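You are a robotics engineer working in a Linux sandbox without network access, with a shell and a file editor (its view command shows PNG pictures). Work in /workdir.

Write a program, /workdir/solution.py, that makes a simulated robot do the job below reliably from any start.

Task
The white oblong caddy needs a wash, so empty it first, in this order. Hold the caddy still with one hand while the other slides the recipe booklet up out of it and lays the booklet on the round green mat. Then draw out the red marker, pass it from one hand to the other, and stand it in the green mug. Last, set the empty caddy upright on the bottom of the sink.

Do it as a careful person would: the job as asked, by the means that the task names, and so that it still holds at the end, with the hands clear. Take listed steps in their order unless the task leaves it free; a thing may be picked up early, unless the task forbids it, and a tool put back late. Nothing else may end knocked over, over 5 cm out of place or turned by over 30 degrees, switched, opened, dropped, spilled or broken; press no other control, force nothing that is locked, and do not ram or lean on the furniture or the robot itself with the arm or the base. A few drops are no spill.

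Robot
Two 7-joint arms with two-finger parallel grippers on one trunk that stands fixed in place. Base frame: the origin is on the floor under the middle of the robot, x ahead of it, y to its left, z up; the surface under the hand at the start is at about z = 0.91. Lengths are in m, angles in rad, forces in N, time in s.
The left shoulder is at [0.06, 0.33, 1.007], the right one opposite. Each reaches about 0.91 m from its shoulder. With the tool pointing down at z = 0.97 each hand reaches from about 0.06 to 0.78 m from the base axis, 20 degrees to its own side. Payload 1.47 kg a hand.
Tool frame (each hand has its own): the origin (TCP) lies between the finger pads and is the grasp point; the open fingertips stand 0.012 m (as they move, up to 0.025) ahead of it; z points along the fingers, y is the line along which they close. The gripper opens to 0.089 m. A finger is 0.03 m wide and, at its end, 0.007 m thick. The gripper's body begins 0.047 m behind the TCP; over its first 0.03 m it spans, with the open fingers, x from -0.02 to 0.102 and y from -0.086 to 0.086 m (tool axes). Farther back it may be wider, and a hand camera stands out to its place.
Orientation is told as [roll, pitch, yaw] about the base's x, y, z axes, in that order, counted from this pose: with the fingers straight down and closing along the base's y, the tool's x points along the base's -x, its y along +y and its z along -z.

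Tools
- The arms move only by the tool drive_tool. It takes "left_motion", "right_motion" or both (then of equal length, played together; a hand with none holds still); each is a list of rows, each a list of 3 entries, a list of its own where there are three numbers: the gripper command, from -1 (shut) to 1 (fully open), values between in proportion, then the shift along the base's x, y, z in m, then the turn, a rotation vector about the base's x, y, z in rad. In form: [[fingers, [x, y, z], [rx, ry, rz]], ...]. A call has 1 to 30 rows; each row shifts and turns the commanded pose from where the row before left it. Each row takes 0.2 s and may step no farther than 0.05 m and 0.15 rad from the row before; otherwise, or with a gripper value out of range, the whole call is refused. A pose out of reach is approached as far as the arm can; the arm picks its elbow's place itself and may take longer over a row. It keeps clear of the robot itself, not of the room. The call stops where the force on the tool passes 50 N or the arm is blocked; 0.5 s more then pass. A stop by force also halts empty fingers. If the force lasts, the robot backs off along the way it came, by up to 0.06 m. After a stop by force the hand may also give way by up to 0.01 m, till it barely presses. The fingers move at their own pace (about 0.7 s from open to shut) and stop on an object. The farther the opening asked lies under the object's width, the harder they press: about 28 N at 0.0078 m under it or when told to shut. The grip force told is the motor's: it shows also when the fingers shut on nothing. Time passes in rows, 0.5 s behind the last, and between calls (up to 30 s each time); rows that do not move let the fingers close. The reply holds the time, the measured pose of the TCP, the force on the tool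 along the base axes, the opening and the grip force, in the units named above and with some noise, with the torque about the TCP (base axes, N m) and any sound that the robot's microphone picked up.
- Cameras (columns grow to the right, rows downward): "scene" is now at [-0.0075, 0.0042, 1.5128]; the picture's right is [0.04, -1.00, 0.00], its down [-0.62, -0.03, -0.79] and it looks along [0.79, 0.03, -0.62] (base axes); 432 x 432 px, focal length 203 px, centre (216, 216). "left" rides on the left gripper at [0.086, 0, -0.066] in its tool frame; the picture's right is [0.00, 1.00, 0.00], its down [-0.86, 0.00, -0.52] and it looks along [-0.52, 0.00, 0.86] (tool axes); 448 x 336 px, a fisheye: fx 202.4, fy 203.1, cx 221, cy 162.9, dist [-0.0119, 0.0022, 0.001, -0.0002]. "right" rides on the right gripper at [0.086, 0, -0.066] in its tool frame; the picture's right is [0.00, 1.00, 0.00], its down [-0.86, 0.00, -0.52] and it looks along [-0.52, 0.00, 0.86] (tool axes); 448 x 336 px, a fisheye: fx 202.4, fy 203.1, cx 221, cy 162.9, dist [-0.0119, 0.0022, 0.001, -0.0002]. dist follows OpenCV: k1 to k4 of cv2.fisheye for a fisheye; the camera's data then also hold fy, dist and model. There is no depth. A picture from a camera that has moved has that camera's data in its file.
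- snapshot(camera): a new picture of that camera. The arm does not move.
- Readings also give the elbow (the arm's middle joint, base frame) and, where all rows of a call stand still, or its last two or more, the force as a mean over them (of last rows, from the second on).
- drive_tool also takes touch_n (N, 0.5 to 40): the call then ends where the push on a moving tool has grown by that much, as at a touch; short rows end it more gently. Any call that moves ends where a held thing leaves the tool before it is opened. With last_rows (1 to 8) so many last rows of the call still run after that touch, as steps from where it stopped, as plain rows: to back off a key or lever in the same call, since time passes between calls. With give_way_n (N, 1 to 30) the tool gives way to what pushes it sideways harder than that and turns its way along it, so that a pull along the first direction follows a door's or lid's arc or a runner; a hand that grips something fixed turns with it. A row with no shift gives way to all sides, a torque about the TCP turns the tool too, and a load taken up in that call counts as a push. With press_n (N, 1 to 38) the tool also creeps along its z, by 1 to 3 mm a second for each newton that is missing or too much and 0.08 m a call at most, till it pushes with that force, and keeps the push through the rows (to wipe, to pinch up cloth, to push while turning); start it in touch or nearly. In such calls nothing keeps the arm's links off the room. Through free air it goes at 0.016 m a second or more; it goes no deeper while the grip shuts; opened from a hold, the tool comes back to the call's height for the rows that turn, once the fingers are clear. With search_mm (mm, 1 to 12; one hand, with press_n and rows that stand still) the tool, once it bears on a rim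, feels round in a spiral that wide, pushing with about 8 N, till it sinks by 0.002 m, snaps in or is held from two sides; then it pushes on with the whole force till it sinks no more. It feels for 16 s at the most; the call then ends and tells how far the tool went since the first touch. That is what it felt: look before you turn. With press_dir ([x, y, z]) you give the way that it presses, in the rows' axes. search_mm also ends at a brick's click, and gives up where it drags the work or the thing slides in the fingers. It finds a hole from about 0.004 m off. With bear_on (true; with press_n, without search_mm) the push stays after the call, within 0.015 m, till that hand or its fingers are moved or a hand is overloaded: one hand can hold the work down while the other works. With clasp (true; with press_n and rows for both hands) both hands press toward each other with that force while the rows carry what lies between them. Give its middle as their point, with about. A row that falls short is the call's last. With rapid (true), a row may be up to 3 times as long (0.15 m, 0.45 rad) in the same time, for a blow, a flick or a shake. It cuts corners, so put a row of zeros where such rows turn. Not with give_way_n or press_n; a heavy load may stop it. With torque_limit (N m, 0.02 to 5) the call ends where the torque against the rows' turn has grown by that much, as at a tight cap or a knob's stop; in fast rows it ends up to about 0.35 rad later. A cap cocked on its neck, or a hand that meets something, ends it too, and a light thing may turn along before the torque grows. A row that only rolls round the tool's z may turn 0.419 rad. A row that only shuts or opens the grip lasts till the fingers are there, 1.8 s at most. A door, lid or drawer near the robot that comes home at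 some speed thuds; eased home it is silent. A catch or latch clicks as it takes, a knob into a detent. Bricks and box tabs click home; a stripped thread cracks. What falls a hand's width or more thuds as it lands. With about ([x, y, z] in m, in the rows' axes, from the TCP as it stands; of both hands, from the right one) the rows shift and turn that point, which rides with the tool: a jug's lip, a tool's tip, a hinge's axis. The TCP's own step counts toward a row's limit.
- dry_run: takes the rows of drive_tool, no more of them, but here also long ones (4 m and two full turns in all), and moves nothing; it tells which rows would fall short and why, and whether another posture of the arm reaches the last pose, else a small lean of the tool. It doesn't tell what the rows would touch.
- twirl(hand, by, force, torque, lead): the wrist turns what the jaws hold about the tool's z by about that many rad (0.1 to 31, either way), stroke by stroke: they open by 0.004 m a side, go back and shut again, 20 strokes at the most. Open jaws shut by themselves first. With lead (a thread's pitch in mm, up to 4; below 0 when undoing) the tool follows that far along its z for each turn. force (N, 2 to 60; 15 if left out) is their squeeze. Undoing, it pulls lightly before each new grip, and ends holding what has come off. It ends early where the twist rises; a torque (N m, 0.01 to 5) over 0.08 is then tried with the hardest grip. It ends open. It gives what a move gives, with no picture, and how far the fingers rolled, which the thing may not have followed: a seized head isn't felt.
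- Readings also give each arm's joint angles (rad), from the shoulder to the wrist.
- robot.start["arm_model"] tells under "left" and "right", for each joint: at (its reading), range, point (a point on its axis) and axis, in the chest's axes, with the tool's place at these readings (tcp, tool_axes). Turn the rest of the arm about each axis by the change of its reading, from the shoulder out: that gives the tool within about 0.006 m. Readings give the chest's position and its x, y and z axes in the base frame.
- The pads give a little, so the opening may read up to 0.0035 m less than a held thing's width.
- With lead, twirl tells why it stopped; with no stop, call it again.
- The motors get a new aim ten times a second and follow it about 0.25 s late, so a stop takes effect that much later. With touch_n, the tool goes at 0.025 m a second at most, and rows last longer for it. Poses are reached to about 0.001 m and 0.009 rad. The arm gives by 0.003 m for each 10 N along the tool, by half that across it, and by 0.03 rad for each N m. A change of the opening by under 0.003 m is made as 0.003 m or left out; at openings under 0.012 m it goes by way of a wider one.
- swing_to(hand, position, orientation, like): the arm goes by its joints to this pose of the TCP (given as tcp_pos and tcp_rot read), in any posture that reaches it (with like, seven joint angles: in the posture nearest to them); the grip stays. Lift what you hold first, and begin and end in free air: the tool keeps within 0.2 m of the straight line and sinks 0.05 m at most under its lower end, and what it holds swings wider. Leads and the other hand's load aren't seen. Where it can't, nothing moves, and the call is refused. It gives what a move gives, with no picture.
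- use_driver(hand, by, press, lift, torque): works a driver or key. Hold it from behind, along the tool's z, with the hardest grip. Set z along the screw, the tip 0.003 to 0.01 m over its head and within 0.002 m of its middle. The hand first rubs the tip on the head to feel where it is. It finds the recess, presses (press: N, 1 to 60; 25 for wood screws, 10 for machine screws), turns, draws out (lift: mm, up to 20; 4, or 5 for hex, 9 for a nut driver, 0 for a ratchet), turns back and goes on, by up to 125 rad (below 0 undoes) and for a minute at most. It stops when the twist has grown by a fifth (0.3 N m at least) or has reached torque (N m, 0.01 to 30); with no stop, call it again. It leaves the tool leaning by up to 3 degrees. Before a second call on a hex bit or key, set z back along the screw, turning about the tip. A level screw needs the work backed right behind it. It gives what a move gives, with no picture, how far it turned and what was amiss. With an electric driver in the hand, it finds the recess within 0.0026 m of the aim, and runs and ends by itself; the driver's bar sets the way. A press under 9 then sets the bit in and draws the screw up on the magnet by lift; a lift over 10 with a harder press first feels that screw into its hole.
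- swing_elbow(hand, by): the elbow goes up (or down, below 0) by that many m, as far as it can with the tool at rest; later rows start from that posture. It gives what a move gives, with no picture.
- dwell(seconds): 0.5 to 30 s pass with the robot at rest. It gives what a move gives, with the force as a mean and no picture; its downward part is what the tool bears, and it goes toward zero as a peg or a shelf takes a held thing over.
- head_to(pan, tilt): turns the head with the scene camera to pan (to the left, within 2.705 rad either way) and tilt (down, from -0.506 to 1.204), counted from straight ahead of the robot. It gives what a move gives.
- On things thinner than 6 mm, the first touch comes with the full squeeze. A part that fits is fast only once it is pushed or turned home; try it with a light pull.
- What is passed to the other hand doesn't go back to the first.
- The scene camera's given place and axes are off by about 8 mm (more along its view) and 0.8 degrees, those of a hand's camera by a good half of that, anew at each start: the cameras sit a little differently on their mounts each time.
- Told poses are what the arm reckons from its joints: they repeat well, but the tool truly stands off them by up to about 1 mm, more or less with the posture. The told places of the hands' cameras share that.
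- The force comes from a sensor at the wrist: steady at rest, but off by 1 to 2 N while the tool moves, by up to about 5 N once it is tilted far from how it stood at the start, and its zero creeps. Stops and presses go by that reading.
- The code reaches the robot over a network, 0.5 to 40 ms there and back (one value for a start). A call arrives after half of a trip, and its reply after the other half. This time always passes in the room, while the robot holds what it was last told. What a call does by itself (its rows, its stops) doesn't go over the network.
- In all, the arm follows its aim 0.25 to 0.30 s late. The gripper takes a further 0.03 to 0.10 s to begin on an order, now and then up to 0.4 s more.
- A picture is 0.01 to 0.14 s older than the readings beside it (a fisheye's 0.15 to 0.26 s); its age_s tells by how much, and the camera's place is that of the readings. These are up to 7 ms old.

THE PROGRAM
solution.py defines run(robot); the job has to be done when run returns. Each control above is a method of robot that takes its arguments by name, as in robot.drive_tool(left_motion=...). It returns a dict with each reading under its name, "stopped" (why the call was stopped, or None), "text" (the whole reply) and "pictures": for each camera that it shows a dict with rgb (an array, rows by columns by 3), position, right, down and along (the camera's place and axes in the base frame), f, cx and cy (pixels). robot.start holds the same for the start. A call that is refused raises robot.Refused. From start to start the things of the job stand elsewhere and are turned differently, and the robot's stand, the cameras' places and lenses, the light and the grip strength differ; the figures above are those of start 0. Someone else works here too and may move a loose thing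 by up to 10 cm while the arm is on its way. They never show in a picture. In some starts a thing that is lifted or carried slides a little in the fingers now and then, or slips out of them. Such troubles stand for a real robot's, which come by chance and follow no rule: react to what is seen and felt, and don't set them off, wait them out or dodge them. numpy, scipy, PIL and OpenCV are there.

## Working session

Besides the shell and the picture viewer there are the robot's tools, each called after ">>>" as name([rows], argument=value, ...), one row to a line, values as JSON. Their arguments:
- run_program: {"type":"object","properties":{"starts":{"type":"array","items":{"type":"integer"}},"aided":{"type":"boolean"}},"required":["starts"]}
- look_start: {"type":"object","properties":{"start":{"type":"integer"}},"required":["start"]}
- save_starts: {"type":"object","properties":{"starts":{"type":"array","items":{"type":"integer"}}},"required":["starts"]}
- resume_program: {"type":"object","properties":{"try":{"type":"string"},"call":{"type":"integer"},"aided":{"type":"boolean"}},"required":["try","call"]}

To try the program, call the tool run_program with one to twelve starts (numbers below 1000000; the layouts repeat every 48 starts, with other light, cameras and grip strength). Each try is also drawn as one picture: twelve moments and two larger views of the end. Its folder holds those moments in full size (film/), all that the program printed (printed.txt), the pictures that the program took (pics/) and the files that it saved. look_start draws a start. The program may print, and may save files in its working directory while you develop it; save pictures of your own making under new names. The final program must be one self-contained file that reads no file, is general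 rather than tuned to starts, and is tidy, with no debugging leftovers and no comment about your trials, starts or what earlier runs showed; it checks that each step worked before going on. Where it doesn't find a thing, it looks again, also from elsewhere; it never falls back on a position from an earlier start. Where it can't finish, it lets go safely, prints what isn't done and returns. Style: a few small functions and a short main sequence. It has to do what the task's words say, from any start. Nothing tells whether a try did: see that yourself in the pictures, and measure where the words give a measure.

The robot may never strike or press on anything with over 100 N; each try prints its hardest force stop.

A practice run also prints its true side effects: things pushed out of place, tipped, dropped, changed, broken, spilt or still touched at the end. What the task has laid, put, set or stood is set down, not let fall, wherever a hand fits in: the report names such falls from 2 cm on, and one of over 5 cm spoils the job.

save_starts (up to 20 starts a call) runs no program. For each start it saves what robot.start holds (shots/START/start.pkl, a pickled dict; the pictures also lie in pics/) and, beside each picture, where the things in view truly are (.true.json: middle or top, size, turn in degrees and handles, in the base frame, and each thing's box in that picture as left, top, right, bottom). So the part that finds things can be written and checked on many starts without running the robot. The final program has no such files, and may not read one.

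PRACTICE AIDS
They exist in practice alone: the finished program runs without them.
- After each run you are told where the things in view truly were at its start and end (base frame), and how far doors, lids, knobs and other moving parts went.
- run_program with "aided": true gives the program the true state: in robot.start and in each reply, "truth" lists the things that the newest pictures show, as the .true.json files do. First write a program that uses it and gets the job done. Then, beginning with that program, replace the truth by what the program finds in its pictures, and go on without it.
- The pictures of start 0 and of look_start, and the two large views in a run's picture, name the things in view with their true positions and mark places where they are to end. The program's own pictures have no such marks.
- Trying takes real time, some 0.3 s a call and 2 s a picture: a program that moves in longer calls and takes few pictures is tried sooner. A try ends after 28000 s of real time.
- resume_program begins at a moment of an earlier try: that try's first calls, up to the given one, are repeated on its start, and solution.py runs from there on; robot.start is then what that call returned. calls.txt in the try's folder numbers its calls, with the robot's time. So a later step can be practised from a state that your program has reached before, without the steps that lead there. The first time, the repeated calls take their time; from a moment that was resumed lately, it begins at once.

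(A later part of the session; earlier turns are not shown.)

```bash
cd /workdir && cat src/g_see.py src/h_find.py
```

```text
# ---------------------------------------------------------------- matching shapes to pictures

WOOD = np.array([172.0, 140.0, 100.0])        # the counter's colour in white light
WEIGHTS = {"red": 2.5, "shade": 0.6}          # how much an edge of that colour tells, if not 1


def ramp(value, zero, one):
    return np.clip((value - zero) / (one - zero), 0, 1)


def colour_maps(rgb):
    """How much each pixel of a white-balanced picture has of each colour."""
    r, g, b = np.log(cv2.GaussianBlur(np.float32(rgb), (0, 0), 0.6) + 8).transpose(2, 0, 1)
    green, bright = ramp(g - r, -0.05, 0.4), ramp(g, 4.3, 4.6) * ramp(g - b, 0.6, 0.9)
    return {"bare": ramp(r - g, 0.2, 0.04), "black": ramp(np.exp(np.maximum(r, g)), 110, 45),
            "pale": ramp(0.5 * (r - b) + 1.3 * np.maximum(r - g, 0), 0.55, 0.1) * ramp(g - r, 0.4, 0.1),
            "red": ramp(r - g, 0.3, 0.9) * ramp(g - b, 0.55, 0.35), "shade": -(r + g + b) / 3,
            "lime": green * bright, "green": green * (1 - bright * ramp(g - b, 0.9, 1.2))}


def prism(colour, pose, outline, height):
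    """A convex part as short pieces of its edges: both ends, and the normals of the two faces there."""
    low = np.column_stack([outline, np.zeros(len(outline))])
    after, top = np.roll(low, -1, 0), height * Z
    sides, pieces = np.cross(after - low, top), []
    for a, b, side, next_side in zip(low, after, sides, np.roll(sides, -1, 0)):
        edges = [(b + top, a + top, Z), (a, b, -Z), (b, b + top, next_side)]
        for start, end, other in edges if height else edges[:1]:
            marks = np.linspace(start, end, int(np.linalg.norm(end - start) / 0.016) + 2)
            pieces += [[*ends, side, other] for ends in zip(marks, marks[1:])]
    return moved(pose, [(colour, np.array(pieces))])


def moved(pose, shape):
    return [(colour, pieces @ pose[:3, :3].T + np.outer([1, 1, 0, 0], pose[:3, 3])) for colour, pieces in shape]


def cuboid(colour, pose, size):
    return prism(colour, pose, np.array([[1, 1], [-1, 1], [-1, -1], [1, -1]]) * size[:2] / 2, size[2])


def cylinder(colour, pose, radius, height, sides=24):
    angles = np.arange(sides) * 2 * np.pi / sides
    return prism(colour, pose, radius * np.column_stack([np.cos(angles), np.sin(angles)]), height)


SHAPES = {
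    "sink": cuboid("bare", shift(0.0325, 0, 0), np.array([0.515, 0.536, 0.003])),
    "mat": cylinder("lime", HERE, MAT_RADIUS, MAT_HEIGHT, 40),
    "mug": cylinder("green", HERE, MUG_RADIUS, MUG_HEIGHT) + cylinder("pale", up(MUG_HEIGHT), MUG_RADIUS - 0.002, 0),
    "caddy": sum((cuboid("shade", shift(x, y, CADDY[2]), np.array([length, 0.0245, 0]))
                  for x, y, length in ((0, SLOT, 0.159), (-0.044, -SLOT, 0.071), (0.037, -SLOT, 0.085))),
                 cuboid("pale", HERE, CADDY)),
    "booklet": cuboid("pale", up(-BOOKLET[2] / 2), BOOKLET),
    "marker": cylinder("red", HERE, CAP_RADIUS - 0.0005, MARKER_LENGTH, 8),
}


class View:
    """One picture, ready for shapes to be matched against it."""

    def __init__(self, picture, mount=HERE):
        self.picture, self.slopes = picture, {}
        self.pose = aimed(picture["along"], picture["down"], picture["position"]) @ mount
        self.size = picture["rgb"].shape[1::-1]

    def pixels(self, local):
        """Where points given in the camera's frame appear."""
        p, across = self.picture, np.hypot(local[..., 0], local[..., 1]) + 1e-9
        angle = np.arctan2(across, local[..., 2])
        if "dist" in p:
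            radius = angle * np.polyval([*p["dist"][::-1], 1], angle ** 2)
        else:
            radius = np.tan(np.minimum(angle, 1.5))
        return local[..., :2] * (radius / across)[..., None] * [p["f"], p.get("fy", p["f"])] + [p["cx"], p["cy"]]

    @staticmethod
    def sample(image, pixels):
        """An image's values at the pixels, and zero outside it."""
        spots = np.resize(np.float32(pixels), (len(pixels) // 1000 + 1, 1000, 2))
        return cv2.remap(image, spots, None, cv2.INTER_LINEAR).reshape(len(spots) * 1000, -1)[:len(pixels)]

    def tint(self):
        """The camera's colour cast, told by the wood that fills most of the counter."""
        counter = grid(np.arange(0.4, 0.8, 0.01), np.arange(-0.45, 0.1, 0.01), [TOP])
        seen = self.sample(self.picture["rgb"], self.pixels(placed(inv(self.pose), counter)))
        return np.median(seen[seen[:, 0] > 1.1 * seen[:, 1]], 0) / WOOD

    def prepare(self, tint, robot):
        """Sort the colours, and note how far one sees before the robot's balls or the lens's rim."""
        p = self.picture
        self.maps = colour_maps(p["rgb"] / tint)
        x, y = np.meshgrid(*[(np.arange(1.5, n, 4) - c) / p["f"] for n, c in zip(self.size, (p["cx"], p["cy"]))])
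        radius = np.hypot(x, y) + 1e-9
        angle = radius if "dist" in p else np.arctan(radius)
        rays = np.dstack([np.sin(angle) * x / radius, np.sin(angle) * y / radius, np.cos(angle)])
        centres, radii = placed(inv(self.pose), robot[:, :3]), robot[:, 3]
        far = np.linalg.norm(centres, axis=1)
        hit = (rays @ centres.T > np.sqrt(np.maximum(far ** 2 - (radii + 0.002) ** 2, 0))) & (far > radii + 0.015)
        depth = np.where(hit, far, 9).min(2) * (angle < 1.06)
        self.depth = cv2.resize(np.float32(depth), self.size, interpolation=cv2.INTER_NEAREST)
        return self

    def colour_at(self, colour, points):
        """Which points are in sight, and how much of the colour there is near those."""
        local = placed(inv(self.pose), points)
        pixels = self.pixels(local)
        seen = self.sample(self.depth, pixels)[:, 0] > np.linalg.norm(local, axis=1)
        near = cv2.blur(cv2.dilate(self.maps[colour], np.ones((5, 5))), (5, 5))
        return seen, seen * self.sample(near, pixels)[:, 0]

    def slope(self, colour, blur):
        """Gradients (down, right) of a colour and of shade, scaled so that a full step peaks at 1."""
        if (colour, blur) not in self.slopes:
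            layers = [d * (self.depth > 0) for name in (colour, "shade") for d in np.gradient(self.maps[name])]
            scale = 2.5 * float(np.hypot(blur, 1.2))
            self.slopes[colour, blur] = scale * cv2.GaussianBlur(np.float32(np.dstack(layers)), (0, 0), blur)
        return self.slopes[colour, blur]

    def match(self, shape, poses, blur):
        """For each pose, how much of the shape's outline (pixels) is in sight, and how much is borne out."""
        local, seen, borne = inv(self.pose) @ poses, np.zeros(len(poses)), np.zeros(len(poses))
        eyes = -(local[:, None, :3, 3] @ local[:, :3, :3])[:, 0]
        blur = np.clip(blur * self.picture["f"] / np.median(np.linalg.norm(eyes, axis=1)), 1.2, 14)
        blur = 1.2 ** round(np.log(blur) / np.log(1.2))
        for colour, pieces in shape:
            faces = [eyes @ pieces[:, k].T > np.sum(pieces[:, 0] * pieces[:, k], 1) for k in (2, 3)]
            pose, piece = np.nonzero(faces[0] != faces[1])
            ends = placed(local[pose], pieces[piece, :2])
            a, b = self.pixels(ends).swapaxes(0, 1)
            free = self.sample(self.depth, (a + b) / 2)[:, 0] > np.linalg.norm(ends[:, 0], axis=1)
            inward = (b - a) * [-1, 1] * (free * np.where(faces[0][pose, piece], 1, -1))[:, None]
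            length = np.linalg.norm(inward, axis=1)
            step, shade = np.einsum("nmk,nk->mn", self.sample(self.slope(colour, blur), (a + b) / 2).reshape(-1, 2, 2), inward)
            if colour == "pale":
                step = np.maximum(step, 0) + np.minimum(0.4 * abs(shade), 0.3 * length)
            seen += np.bincount(pose, length, len(poses))
            borne += np.bincount(pose, WEIGHTS.get(colour, 1) * step, len(poses))
        return seen, borne


Fit = namedtuple("Fit", "pose score support")
PROBES = np.array([[0, 0, 0], [0.05, 0, 0], [0, 0, 0.08]])


def apart(poses, pose):
    return np.linalg.norm(placed(poses, PROBES) - placed(pose, PROBES), axis=-1).mean(-1)


def fit(views, shape, poses, freedom, rng, before=None, blur=0.014):
    """The pose, near one of those given, at which the shape matches the views best.

    freedom tells how freely it may shift and turn along its own axes. What the views leave open
    stays as it was before, or else as low as it can.
    """
    def rate(poses, blur):
        seen, borne = np.sum([view.match(shape, poses, blur) for view in views], 0)
        change = 0.01 if before is None else np.minimum(apart(poses, before), 0.01)
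        return borne - 0.12 * seen - 3000 * change - 150 * (poses[:, 2, 3] - TOP), borne / (seen + 20)
    order = np.argsort(-rate(poses, blur)[0])[:400]
    cells = np.round(placed(poses[order], PROBES[1:]).reshape(-1, 6) / 0.05)
    poses = poses[order[np.sort(np.unique(cells, axis=0, return_index=True)[1])]]
    for count, share in ((12, 1), (6, 0.55), (3, 0.28), (2, 0.14)):
        poses = poses[:count]
        for spread in (0.6, 0.35, 0.2):
            steps = rng.normal(0, spread * share * blur, (len(poses), 40, 6)) * freedom
            steps[:, 0] = 0
            tries = np.repeat(poses, 40, 0) @ stepped(HERE, steps.reshape(-1, 6))
            scores = rate(tries, share * blur)[0].reshape(-1, 40)
            poses = tries[(scores.argmax(1) + 40 * np.arange(len(poses)))[np.argsort(-scores.max(1))]]
    return Fit(poses[0], *np.ravel(rate(poses[:1], 0.004)))


def mount_error(view, shape, pose, freedom, blur, rng):
    """How a camera sits off its told place, from where it shows a shape whose pose is known."""
    tries = pose @ stepped(HERE, grid(*[np.linspace(-0.012, 0.012, 7)] * 3, [0], [0], [0]))
    seen = fit([view], shape, tries, freedom, rng, blur=blur).pose
    DBG.note("mount", np.round(step_between(pose, seen) * 1000, 1))
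    return inv(view.pose) @ pose @ inv(seen) @ view.pose


def finger_shape(width):
    half, tip = width / 2, tip_ahead(width) - 0.003
    side = np.array([[half, tip - 0.034], [half + 0.009, tip - 0.034], [half + 0.006, tip], [half, tip]])
    finger = prism("black", aimed(X, Z, (-0.015, 0, 0)), side, 0.03)
    return moved(shift(0.001, 0, 0), finger + moved(turn(Z, 180), finger))


# ---------------------------------------------------------------- finding the things

CAMERAS = ("scene", "left", "right")
SLIDES, SWIVELS = np.array([1, 1, 0, 0, 0, 0]), np.array([1, 1, 0, 0, 0, 14])
PIVOTS, TUMBLES = np.array([1, 0, 1, 0, 12, 0]), np.array([0.7, 0.7, 0.7, 10, 10, 10])
LEAST_SUPPORT = {"sink": 0.2, "mat": 0.25, "mug": 0.2, "caddy": 0.2, "booklet": 0.2, "marker": 0.2}


def look(job):
    """A new view from each camera."""
    robot, views = np.vstack([arm.spheres(loaded=False) for arm in job.arms]), []
    for camera in CAMERAS:
        view = View(DBG.pic(job, camera, job.robot.snapshot(camera=camera))["pictures"][camera], job.mounts[camera])
        if camera not in job.tints:
            job.tints[camera] = view.tint()
        views.append(view.prepare(job.tints[camera], robot))
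    return views


def showing(views, colour, points, count):
    """Those of the points that show the colour best in the views."""
    seen, shown = np.sum([view.colour_at(colour, points) for view in views], 0)
    order = np.argsort(-(shown + 0.3 * (len(views) - seen)))
    return points[order[shown[order] > 0.5][:count]]


def spread(points, turns):
    return np.array([shift(point) for point in points]).reshape(-1, 1, 4, 4) @ np.array(turns)


def guesses(job, views, name, within):
    """Stacks of poses that the thing may be near, each with how freely those may vary."""
    if name == "sink":
        return [(spread(grid(np.arange(0.3, 0.9, 0.03), np.arange(-0.1, 0.7, 0.03), [TOP]), [HERE]), SLIDES)]
    floor = job.floor()
    if name in job.at:
        floor = floor[np.linalg.norm(floor[:, :2] - job.at[name][:2, 3], axis=1) < within]
    counter, yaws = floor[floor[:, 2] == TOP], [turn(Z, yaw) for yaw in range(0, 360, 24)]
    if name in ("mat", "mug"):
        return [(spread(counter, [HERE]), SLIDES)]
    if name == "caddy":
        bowl = floor[(floor[:, 2] < TOP) & (not job.stowed)][::2]
        return [(spread(showing(views, "pale", part + 0.05 * Z, 200) - 0.05 * Z, yaws), SWIVELS) for part in (counter, bowl)]
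    if name == "marker":
        space = (floor[:, None] + np.arange(0.007, 0.32, 0.012)[:, None] * Z).reshape(-1, 3)
        lies = [turn(Z, yaw) @ turn(Y, tilt) @ back(depth)
                for yaw, tilt, depth in product(range(0, 360, 30), (90, 120, 150), (0.015, 0.067))]
        return [(spread(showing(views, "red", space[space[:, 2] < TOP + 0.2], 40), lies), TUMBLES * [1, 1, 1, 1, 1, 0])]
    slot = [job.at["caddy"] @ booklet_in_slot(x, lean) for x, lean in product((-0.02, 0, 0.02), (-11, 11))]
    flat = spread(showing(views, "pale", floor + 0.006 * Z, 200), [yaw @ turn(X, 90) for yaw in yaws[:8]])
    aslant = [spread(showing(views, "pale", counter + height * Z, 40), [yaw @ turn(X, tilt) @ turn(Y, roll) for yaw in yaws])
              for height, tilt, roll in ((0.035, 70, 0), (0.06, 55, 0), (0.085, 35, 0), (0.045, 35, 90))]
    return [(np.array(slot), TUMBLES / 2), (flat, TUMBLES * [1.4, 0.4, 1.4, 0.3, 1, 0.3]), (np.concatenate(aslant), TUMBLES)]


def sticking_out(shape, pose, caddy):
    """The shape without the pieces that would lie inside the caddy."""
    inside = obstacle("caddy", caddy)
    return [(colour, pieces[inside(placed(pose, pieces[:, 0])) > 0]) for colour, pieces in shape]


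def shape_of(job, name, pose):
    if name == "caddy":
        contents = [sticking_out(moved(at, SHAPES[thing]), HERE, HERE) for thing, at in job.stowed.items()]
        return sum(contents, SHAPES[name])
    return sticking_out(SHAPES[name], pose, job.at["caddy"]) if name == "booklet" else SHAPES[name]


def search(job, views, name):
    """The thing's pose as the views show it, looked for near its last place first; or None."""
    before = job.at.get(name)
    for within in (0.14, 2) if name in job.at else (2,):
        stacks = [(poses.reshape(-1, 4, 4), freedom) for poses, freedom in guesses(job, views, name, within)]
        if name in job.at:
            stacks.append((before[None], stacks[0][1]))
        fits = [fit(views, shape_of(job, name, poses[0]), poses, freedom, job.rng, before) for poses, freedom in stacks if len(poses)]
        best = max(fits, key=lambda found: found.score, default=None)
        DBG.found(job, name, within, fits, best)
        if best and best.support > LEAST_SUPPORT[name]:
            return best.pose
    return None


def locate(job, name, views=None):
    """Find the thing anew, looking again from elsewhere where need be."""
    pose = search(job, views or look(job), name)
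    for target in ([job.at[name][:3, 3]] if name in job.at else []) + [(0.6, -0.25, TOP), (0.6, 0.2, TOP)]:
        if pose is None:
            look_from_elsewhere(job, target)
            pose = search(job, look(job), name)
    if pose is None:
        raise Trouble(f"the {name} is not to be seen")
    job.note(name, pose)


def look_from_elsewhere(job, target):
    heading = np.arctan2(target[1], target[0]) + job.rng.uniform(-0.15, 0.15)
    job.robot.head_to(pan=float(heading), tilt=0.75)
    for arm in job.arms:
        if not arm.engaged:
            eyes = [*target[:2], TOP] + job.rng.uniform((-0.3, 0, 0.25), (0, 0.3, 0.42), (8, 3)) * [1, arm.sign, 1]
            with suppress(OutOfReach):
                watch(job, arm, eyes, target)


def watch(job, arm, eyes, target):
    """Bring the hand's camera to one of these places, aimed at the target."""
    poses = np.array([aimed(target - eye, Y, eye) @ turn(Z, roll) @ inv(CAMERA_IN_HAND)
                      for eye, roll in product(eyes, range(0, 360, 45))])
    job.travel(arm, [Leg(poses, arm.width if arm.holds else OPEN, arm.load, job.obstacles(arm))])


def park(job, arm):
    watch(job, arm, grid((0.22, 0.28), (0.24 * arm.sign, 0.31 * arm.sign), [1.36]), np.array([0.58, 0.1 * arm.sign - 0.03, TOP]))


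def notice_changes(job, views, but=()):
    """Find anew those things on the counter that are plainly no longer where they were."""
    for name in ("mat", "mug", "caddy"):
        if name in job.at and name not in but:
            seen, borne = np.sum([view.match(shape_of(job, name, None), job.at[name][None], 0.005) for view in views], 0)
            DBG.note("check", name, round(seen[0]), round(borne[0] / (seen[0] + 1), 2))
            if borne < LEAST_SUPPORT[name] * (seen - 50) and (pose := search(job, views, name)) is not None:
                job.note(name, pose)


def measure_in_hand(job, arm, views):
    """See how the held thing sits between the fingers by now."""
    before = arm.pose @ arm.held
    found = fit(views, SHAPES[arm.holds], before[None], PIVOTS, job.rng, before, 0.01)
    DBG.found(job, arm.holds, 0, [found], found)
    if found.support > LEAST_SUPPORT[arm.holds]:
        arm.hold(arm.holds, found.pose)


def survey(job):
    """Move the hands out of the way, calibrate the cameras and find everything."""
    job.robot.head_to(pan=0.0, tilt=0.75)
    for arm in job.arms:
        park(job, arm)
    for arm, view in zip(job.arms, look(job)[1:]):
        view.depth[:] = 9
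        job.mounts[arm.side] = mount_error(view, finger_shape(arm.width), arm.pose, np.array([1, 1, 1, 0, 0, 0]), 0.003, job.rng)
    views = look(job)
    for name in ("sink", "caddy", "mat", "mug"):
        locate(job, name, views)
    middle = shift(0.6, 0, TOP)
    scene = sum((moved(inv(middle) @ job.at[name], shape_of(job, name, None)) for name in ("sink", "caddy", "mat", "mug")), [])
    job.mounts["scene"] = mount_error(views[0], scene, middle, np.array([1, 1, 1, 2, 2, 2]), 0.01, job.rng)
```

```bash
cd /workdir && cat src/i_steps.py src/g_truth.py
```

```text
# ---------------------------------------------------------------- the steps

def load_of(name, held):
    return with_radius(placed(held, BALLS[name][:, :3]), BALLS[name][:, 3])


def grasp_legs(grips, opening, obstacles, stand_off=0.065):
    return [Leg(grips @ back(stand_off), opening, NO_LOAD, obstacles), Leg(grips, opening, NO_LOAD, obstacles)]


def best_cost(arm, legs, bias=0):
    return rank(arm, legs, bias)[1][:1].min(initial=np.inf)


def reach_for(job, arm, name, ways, bias=0, outlook=None):
    """Go to the first pose of one of ways(), look at the thing again, and give that way's poses."""
    for _ in range(5):
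        way = job.travel(arm, ways(), bias, outlook)
        before = job.at[name]
        locate(job, name)
        if np.linalg.norm(step_between(before, job.at[name]) * [1, 1, 1, 0.1, 0.1, 0.1]) < 0.015:
            return way, [leg.poses[way] for leg in ways()]
    raise Trouble(f"the {name} does not stay in one place")


def close_on(job, arm, poses, width):
    job.drive(arm, poses[0])
    job.drive(arm, poses[1], touch_n=6)
    job.fingers(arm, 0)
    return abs(arm.width - width) < 0.005


def take(job, arm, name):
    """Note that the thing now rides in the hand."""
    arm.held = inv(arm.pose) @ job.at.pop(name)
    arm.load = load_of(name, arm.held)


def let_go(job, arm, name, opening):
    job.at[name] = arm.pose @ arm.held
    arm.load = NO_LOAD
    job.fingers(arm, opening)


def park(job, arm):
    sign = 1 if arm is job.left else -1
    poses = np.array([shift(x, sign * y, 1.27) @ turn(Y, 165) @ turn(Z, yaw)
                      for x, y, yaw in product((0.3, 0.36), (0.25, 0.33), range(0, 360, 45))])
    job.travel(arm, [Leg(poses, OPEN, NO_LOAD, job.obstacles(arm))])


def booklet_legs(job, obstacles):
    """Ways to grip the booklet and slide it out; the slot lets it lean toward the arm meanwhile."""
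    leans = list(product((9, 3), (5, -15, -35)))
    caddy = job.at["caddy"]
    grips = np.concatenate([caddy @ booklet_in_slot(first) @ BOOKLET_GRIPS for first, _ in leans])
    outs = np.concatenate([caddy @ booklet_in_slot(last, 0.014, 0.125) @ BOOKLET_GRIPS for _, last in leans])
    bias = np.repeat([0.1 * (9 - first) + 0.02 * (5 - last) for first, last in leans], len(BOOKLET_GRIPS))
    bias += np.tile(8 * abs(np.cross(BOOKLET_GRIPS[:, :3, 3], BOOKLET_GRIPS[:, :3, 2])[:, 1]), len(leans))
    standing = obstacles + [obstacle("booklet", job.at["booklet"])]
    return grasp_legs(grips, 0.08, standing) + [Leg(outs, BOOKLET[1], NO_LOAD, obstacles)], bias


def marker_legs(job, obstacles):
    marker = job.at["marker"]
    grips = marker @ CAP_GRIPS
    out = shift(-0.13 * marker[:3, 2]) @ grips
    return grasp_legs(grips, 0.045, obstacles + [obstacle("marker", marker)], 0.05) + [Leg(out, 0.015, NO_LOAD, obstacles)]


def carry_legs(job, obstacles):
    grips = job.at["caddy"] @ CARRIES
    return (grasp_legs(grips, OPEN, obstacles + [obstacle("caddy", job.at["caddy"])])
            + [Leg(up(0.05) @ grips, CADDY[1], NO_LOAD, obstacles)])


def grip_caddy_end(job, arm, grips, outlook, bias=0):
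    def ways():
        above = [block(job.at["booklet"] @ up(0.06), BOOKLET + [0, 0, 0.12])] if job.inside else []
        return grasp_legs(job.at["caddy"] @ grips, OPEN, job.obstacles(arm) + above)
    way, poses = reach_for(job, arm, "caddy", ways, bias, outlook)
    ok = close_on(job, arm, poses, CADDY[1])
    DBG.note("caddy gripped", ok)


def bring_closer(job):
    """Slide the caddy to where both arms reach it well."""
    inside = [name for name in ("booklet", "marker") if name in job.at and abs(placed(inv(job.at["caddy"]), [job.at[name][:3, 3]])[0, :2]).max() < 0.08]

    def slide_legs(arm, grip):
        spots = counter_spots(job.sink, job.at["caddy"])
        moves = spots @ inv(job.at["caddy"])
        load = np.vstack([load_of(name, inv(grip) @ job.at[name]) for name in ["caddy"] + inside])
        around = job.obstacles(arm, "caddy", *inside)
        legs = [Leg(np.tile(up(0.004) @ grip, (len(spots), 1, 1)), CADDY[1], load, around), Leg(up(0.004) @ moves @ grip, CADDY[1], load, around),
                Leg(moves @ grip @ back(0.07), OPEN, NO_LOAD, around)]
        return legs, 40 * np.hypot(spots[:, 0, 3] - 0.45, spots[:, 1, 3] + 0.03) + 2 * abs(moves[:, 0, 1])

    def best_slide(arm, q, grip):
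        legs, bias = slide_legs(arm, grip)
        ways = np.arange(len(bias))
        cost = rehearse(arm, np.tile(q, (len(ways), 1)), legs, ways)[0] + bias
        return cost.min(), legs[1].poses[cost.argmin()]
    for arm in (job.left, job.right):
        try:
            grip_caddy_end(job, arm, DRAGS, lambda way, q: best_slide(arm, q[-1], job.at["caddy"] @ DRAGS[way])[0], 20 * abs(DRAGS[:, 0, 1]))
        except OutOfReach:
            continue
        grip = arm.pose
        cost, goal = best_slide(arm, arm.q, grip)
        DBG.note("slide", arm.side, cost)
        job.drive(arm, up(0.004) @ grip, goal, up(-0.004) @ goal, pace=0.4)
        for name in ["caddy"] + inside:
            job.at[name] = arm.pose @ inv(grip) @ job.at[name]
        release(job, arm, OPEN)
        park(job, arm)
        DBG.slid(job)
        return locate(job, "caddy")
    raise Trouble("neither hand reaches the caddy")


def within_reach(job, step):
    for _ in range(3):
        try:
            return step(job)
        except OutOfReach:
            DBG.note("out of reach", step.__name__)
            bring_closer(job)
    raise Trouble("the caddy stays out of reach")


def hold_caddy(job):
    legs, bias = booklet_legs(job, job.obstacles(None, "booklet"))
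    ways, _, postures = rank(job.right, legs, bias)

    def booklet_cost(_, left_postures):
        left = [balls(job.left.spheres(left_postures[-1], CADDY[1]))]
        beside = [leg._replace(obstacles=leg.obstacles + left) for leg in legs]
        picks = np.arange(len(ways))[::len(ways) // 80 + 1]
        return (rehearse(job.right, postures[picks, 0], beside, ways[picks])[0] + bias[ways[picks]]).min(initial=np.inf)
    grip_caddy_end(job, job.left, HOLDS, booklet_cost)


def draw_booklet(job):
    arm = job.right
    ways = lambda: booklet_legs(job, job.obstacles(arm, "booklet"))[0]
    way, poses = reach_for(job, arm, "booklet", ways, booklet_legs(job, [])[1])
    ok = close_on(job, arm, poses, BOOKLET[1] - 0.001)
    DBG.note("booklet gripped", ok, way)
    job.at["booklet"] = arm.pose @ inv(BOOKLET_GRIPS[way % len(BOOKLET_GRIPS)])
    take(job, arm, "booklet")
    job.inside = False
    job.drive(arm, poses[2], pace=0.4)
    DBG.look(job, "booklet out")


def lay_booklet(job):
    arm, gap = job.right, 0.042

    def ways():
        standing, reach = lay_ways(job.at["mat"], arm.held)
        low = np.array([let_down(pose, reach, gap) for pose in standing])
        out = low.copy()
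        out[:, :2, 3] -= 0.06 * low[:, :2, 2]
        obstacles, lying = job.obstacles(arm), []
        return [Leg(up(0.05) @ standing, BOOKLET[1], arm.load, obstacles), Leg(up(0.015) @ standing, BOOKLET[1], arm.load, obstacles),
                Leg(low, gap, NO_LOAD, obstacles), Leg(out, gap, NO_LOAD, obstacles), Leg(up(0.06) @ out, gap, NO_LOAD, obstacles)]
    try:
        way, poses = reach_for(job, arm, "mat", ways)
    except OutOfReach:
        DBG.note("out of reach lay")
        release(job, job.left, OPEN)
        park(job, job.left)
        way, poses = reach_for(job, arm, "mat", ways)
    job.drive(arm, poses[0], poses[1])
    job.drive(arm, up(-0.035) @ poses[1], touch_n=3, pace=0.1)
    DBG.look(job, "booklet touch")
    standing = arm.pose
    reach = (standing[2, 3] - TOP - MAT_HEIGHT) / -standing[2, 2]
    DBG.note("reach", reach, lay_ways(job.at["mat"], arm.held)[1])
    let_go(job, arm, "booklet", gap)
    job.drive(arm, *[let_down(standing, reach, gap, share) for share in np.linspace(0.2, 1, 5)], pace=0.3)
    DBG.look(job, "booklet low")
    job.drive(arm, shift(-0.06 * standing[:2, 2], 0) @ arm.pose, pace=0.15)
    job.drive(arm, up(0.06) @ arm.pose)
    job.at["booklet"] = job.at["mat"] @ up(0.009) @ turn(X, 90)
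    DBG.look(job, "booklet laid")


def release(job, arm, opening, distance=0.07):
    job.fingers(arm, opening)
    job.drive(arm, arm.pose @ back(distance), pace=0.5)


def draw_marker(job):
    arm = job.left
    way, poses = reach_for(job, arm, "marker", lambda: marker_legs(job, job.obstacles(arm, "marker")))
    ok = close_on(job, arm, poses, 0.014)
    DBG.note("marker gripped", ok, way)
    take(job, arm, "marker")
    job.drive(arm, poses[2], pace=0.4)
    DBG.look(job, "marker out")


def mug_legs(job, held, obstacles):
    standing, load = mug_ways(job.at["mug"], held), load_of("marker", held)
    return [Leg(up(0.075) @ standing @ back(0.075), 0.014, load, obstacles), Leg(up(0.115) @ standing, 0.014, load, obstacles), Leg(up(0.004) @ standing, 0.014, load, obstacles),
            Leg(standing @ back(0.004), 0.022, NO_LOAD, obstacles), Leg(standing @ back(0.06), 0.022, NO_LOAD, obstacles)]


def pass_marker(job):
    giver, taker = job.left, job.right
    kinds = list(product((0.04, 0.044, 0.048, 0.052, 0.056), (-45, -58)))
    prices = [best_cost(taker, mug_legs(job, inv(on_marker(0, depth, lean, 0.011)), job.obstacles(None)))
              for depth, lean in kinds]
    DBG.note("prices", np.round(prices, 1))
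    takes = np.array([on_marker(about, depth, lean, 0.011) for about in range(0, 360, 30) for depth, lean in kinds])
    bias = np.tile(prices, 12)

    def take_legs(marker, giving):
        obstacles, grips = job.obstacles(None, "marker") + [balls(giving[:-len(giver.load)])], marker @ takes
        return (grasp_legs(grips, 0.04, obstacles + [obstacle("marker", marker)])
                + [Leg(grips, 0.014, NO_LOAD, obstacles)])
    offers = np.array([shift(x, y, 1.17) @ turn(X, tilt) @ turn(Z, yaw) @ turn(Y, 180) @ inv(giver.held)
                       for (x, y), tilt, yaw in product(((0.4, 0), (0.48, -0.05)), (-20, 0, 20), range(0, 360, 30))])
    around = job.obstacles(giver)
    job.travel(giver, [Leg(offers, 0.014, giver.load, around), Leg(offers @ back(0.07), 0.03, NO_LOAD, around)], 0,
               lambda way, q: best_cost(taker, take_legs(offers[way] @ giver.held, giver.spheres(q[0])), bias))
    job.at["marker"] = giver.pose @ giver.held
    way, poses = reach_for(job, taker, "marker", lambda: take_legs(job.at["marker"], giver.spheres()), bias)
    ok = close_on(job, taker, poses, 0.014)
    DBG.note("marker taken", ok, way // len(kinds), kinds[way % len(kinds)])
    DBG.look(job, "marker both")
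    job.at["marker"] = aimed(job.at["marker"][:3, 2], taker.pose[:3, 1], job.at["marker"][:3, 3])
    take(job, taker, "marker")
    giver.load = NO_LOAD
    release(job, giver, 0.03)
    DBG.look(job, "marker passed")


def stand_marker(job):
    arm = job.right
    way, poses = reach_for(job, arm, "mug", lambda: mug_legs(job, arm.held, job.obstacles(arm)))
    poses = poses[1:]
    job.drive(arm, poses[0])
    job.drive(arm, up(0.03) @ poses[1], pace=0.4)
    job.drive(arm, up(-0.012) @ poses[1], touch_n=3, pace=0.1)
    DBG.note("short of floor", arm.pose[2, 3] - poses[1][2, 3] + 0.004)
    DBG.look(job, "marker in")
    let_go(job, arm, "marker", 0.022)
    job.drive(arm, arm.pose @ back(0.06), pace=0.3)
    DBG.look(job, "marker stood")


def sink_caddy(job):
    arm = job.left
    way, poses = reach_for(job, arm, "caddy", lambda: carry_legs(job, job.obstacles(arm, "caddy")),
                           np.repeat(abs(np.arange(-45, 46, 15)) / 30, 2))
    ok = close_on(job, arm, poses, CADDY[1])
    take(job, arm, "caddy")
    job.drive(arm, poses[2], pace=0.5)
    standing, obstacles = sink_spots(job.sink) @ inv(arm.held), job.obstacles(arm)
    legs = [Leg(up(0.21) @ standing, CADDY[1], arm.load, obstacles), Leg(up(0.02) @ standing, CADDY[1], arm.load, obstacles),
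            Leg(standing, 0.08, NO_LOAD, obstacles), Leg(up(0.21) @ standing, 0.08, NO_LOAD, obstacles)]
    way = job.travel(arm, legs)
    DBG.look(job, "over sink")
    job.drive(arm, up(0.025) @ standing[way], pace=0.5)
    job.drive(arm, up(-0.015) @ standing[way], touch_n=4, pace=0.1)
    DBG.note("short of floor", arm.pose[2, 3] - standing[way][2, 3])
    let_go(job, arm, "caddy", 0.08)
    job.drive(arm, up(0.21) @ standing[way], pace=0.7)
    DBG.look(job, "caddy set")


def run(robot):
    job = Job(robot)
    DBG.begin(job)
    job.inside = True
    try:
        survey(job)
        within_reach(job, hold_caddy)
        draw_booklet(job)
        lay_booklet(job)
        if job.left.opening < 0.01:
            release(job, job.left, OPEN)
        park(job, job.right)
        within_reach(job, draw_marker)
        pass_marker(job)
        park(job, job.left)
        stand_marker(job)
        park(job, job.right)
        within_reach(job, sink_caddy)
        park(job, job.left)
    except Trouble as trouble:
        print("Not done:", trouble)
    finally:
        DBG.end(job)
def from_truth(job, name):
    T = DBG.truth
    if name == "caddy" or (name == "booklet" and job.inside) or (name == "marker" and not len(job.left.load)):
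        c = T["white recipe caddy"]
        job.at["caddy"] = shift(c["centre"][:2], TOP) @ turn(Z, c["yaw"])
        if job.inside: job.at["booklet"] = job.at["caddy"] @ BOOKLET_IN_CADDY
        if job.inside or name == "marker": job.at["marker"] = job.at["caddy"] @ MARKER_IN_CADDY
    if name == "mat": job.at["mat"] = shift(T["green trivet_goal"]["top"][:2], TOP)
    if name == "mug":
        if "mug_goal" in T: job.at["mug"] = shift(T["mug_goal"]["top"][:2], TOP)
        else:
            m = T["mug"]; a = np.radians(m["yaw"]); job.at["mug"] = shift(np.array(m["centre"][:2]) - 0.018 * np.array([np.cos(a), np.sin(a)]), TOP)
def locate(job, name):
    DBG.look(job, "locate " + name)
    from_truth(job, name)
def survey(job):
    job.robot.head_to(pan=0, tilt=0.75)
    for arm, sign in ((job.left, 1), (job.right, -1)):
        poses = np.array([shift(0.3, sign * 0.25, 1.27) @ turn(Z, yaw) @ turn(Y, 165) for yaw in (0, 10, 20, 30, 40)])
        job.travel(arm, [Leg(poses, OPEN, NO_LOAD, [lambda p: np.hypot(np.maximum(p[:, 2] - 1.12, 0), np.maximum(0.25 - p[:, 0], 0)), balls(job.other(arm).spheres())])], np.arange(5) * 0.1)
    DBG.look(job, "survey")
    job.sink = shift(DBG.truth["sink bowl inside_goal"]["top"][:2], TOP)
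    for n in ("caddy", "mat", "mug"): from_truth(job, n)
```

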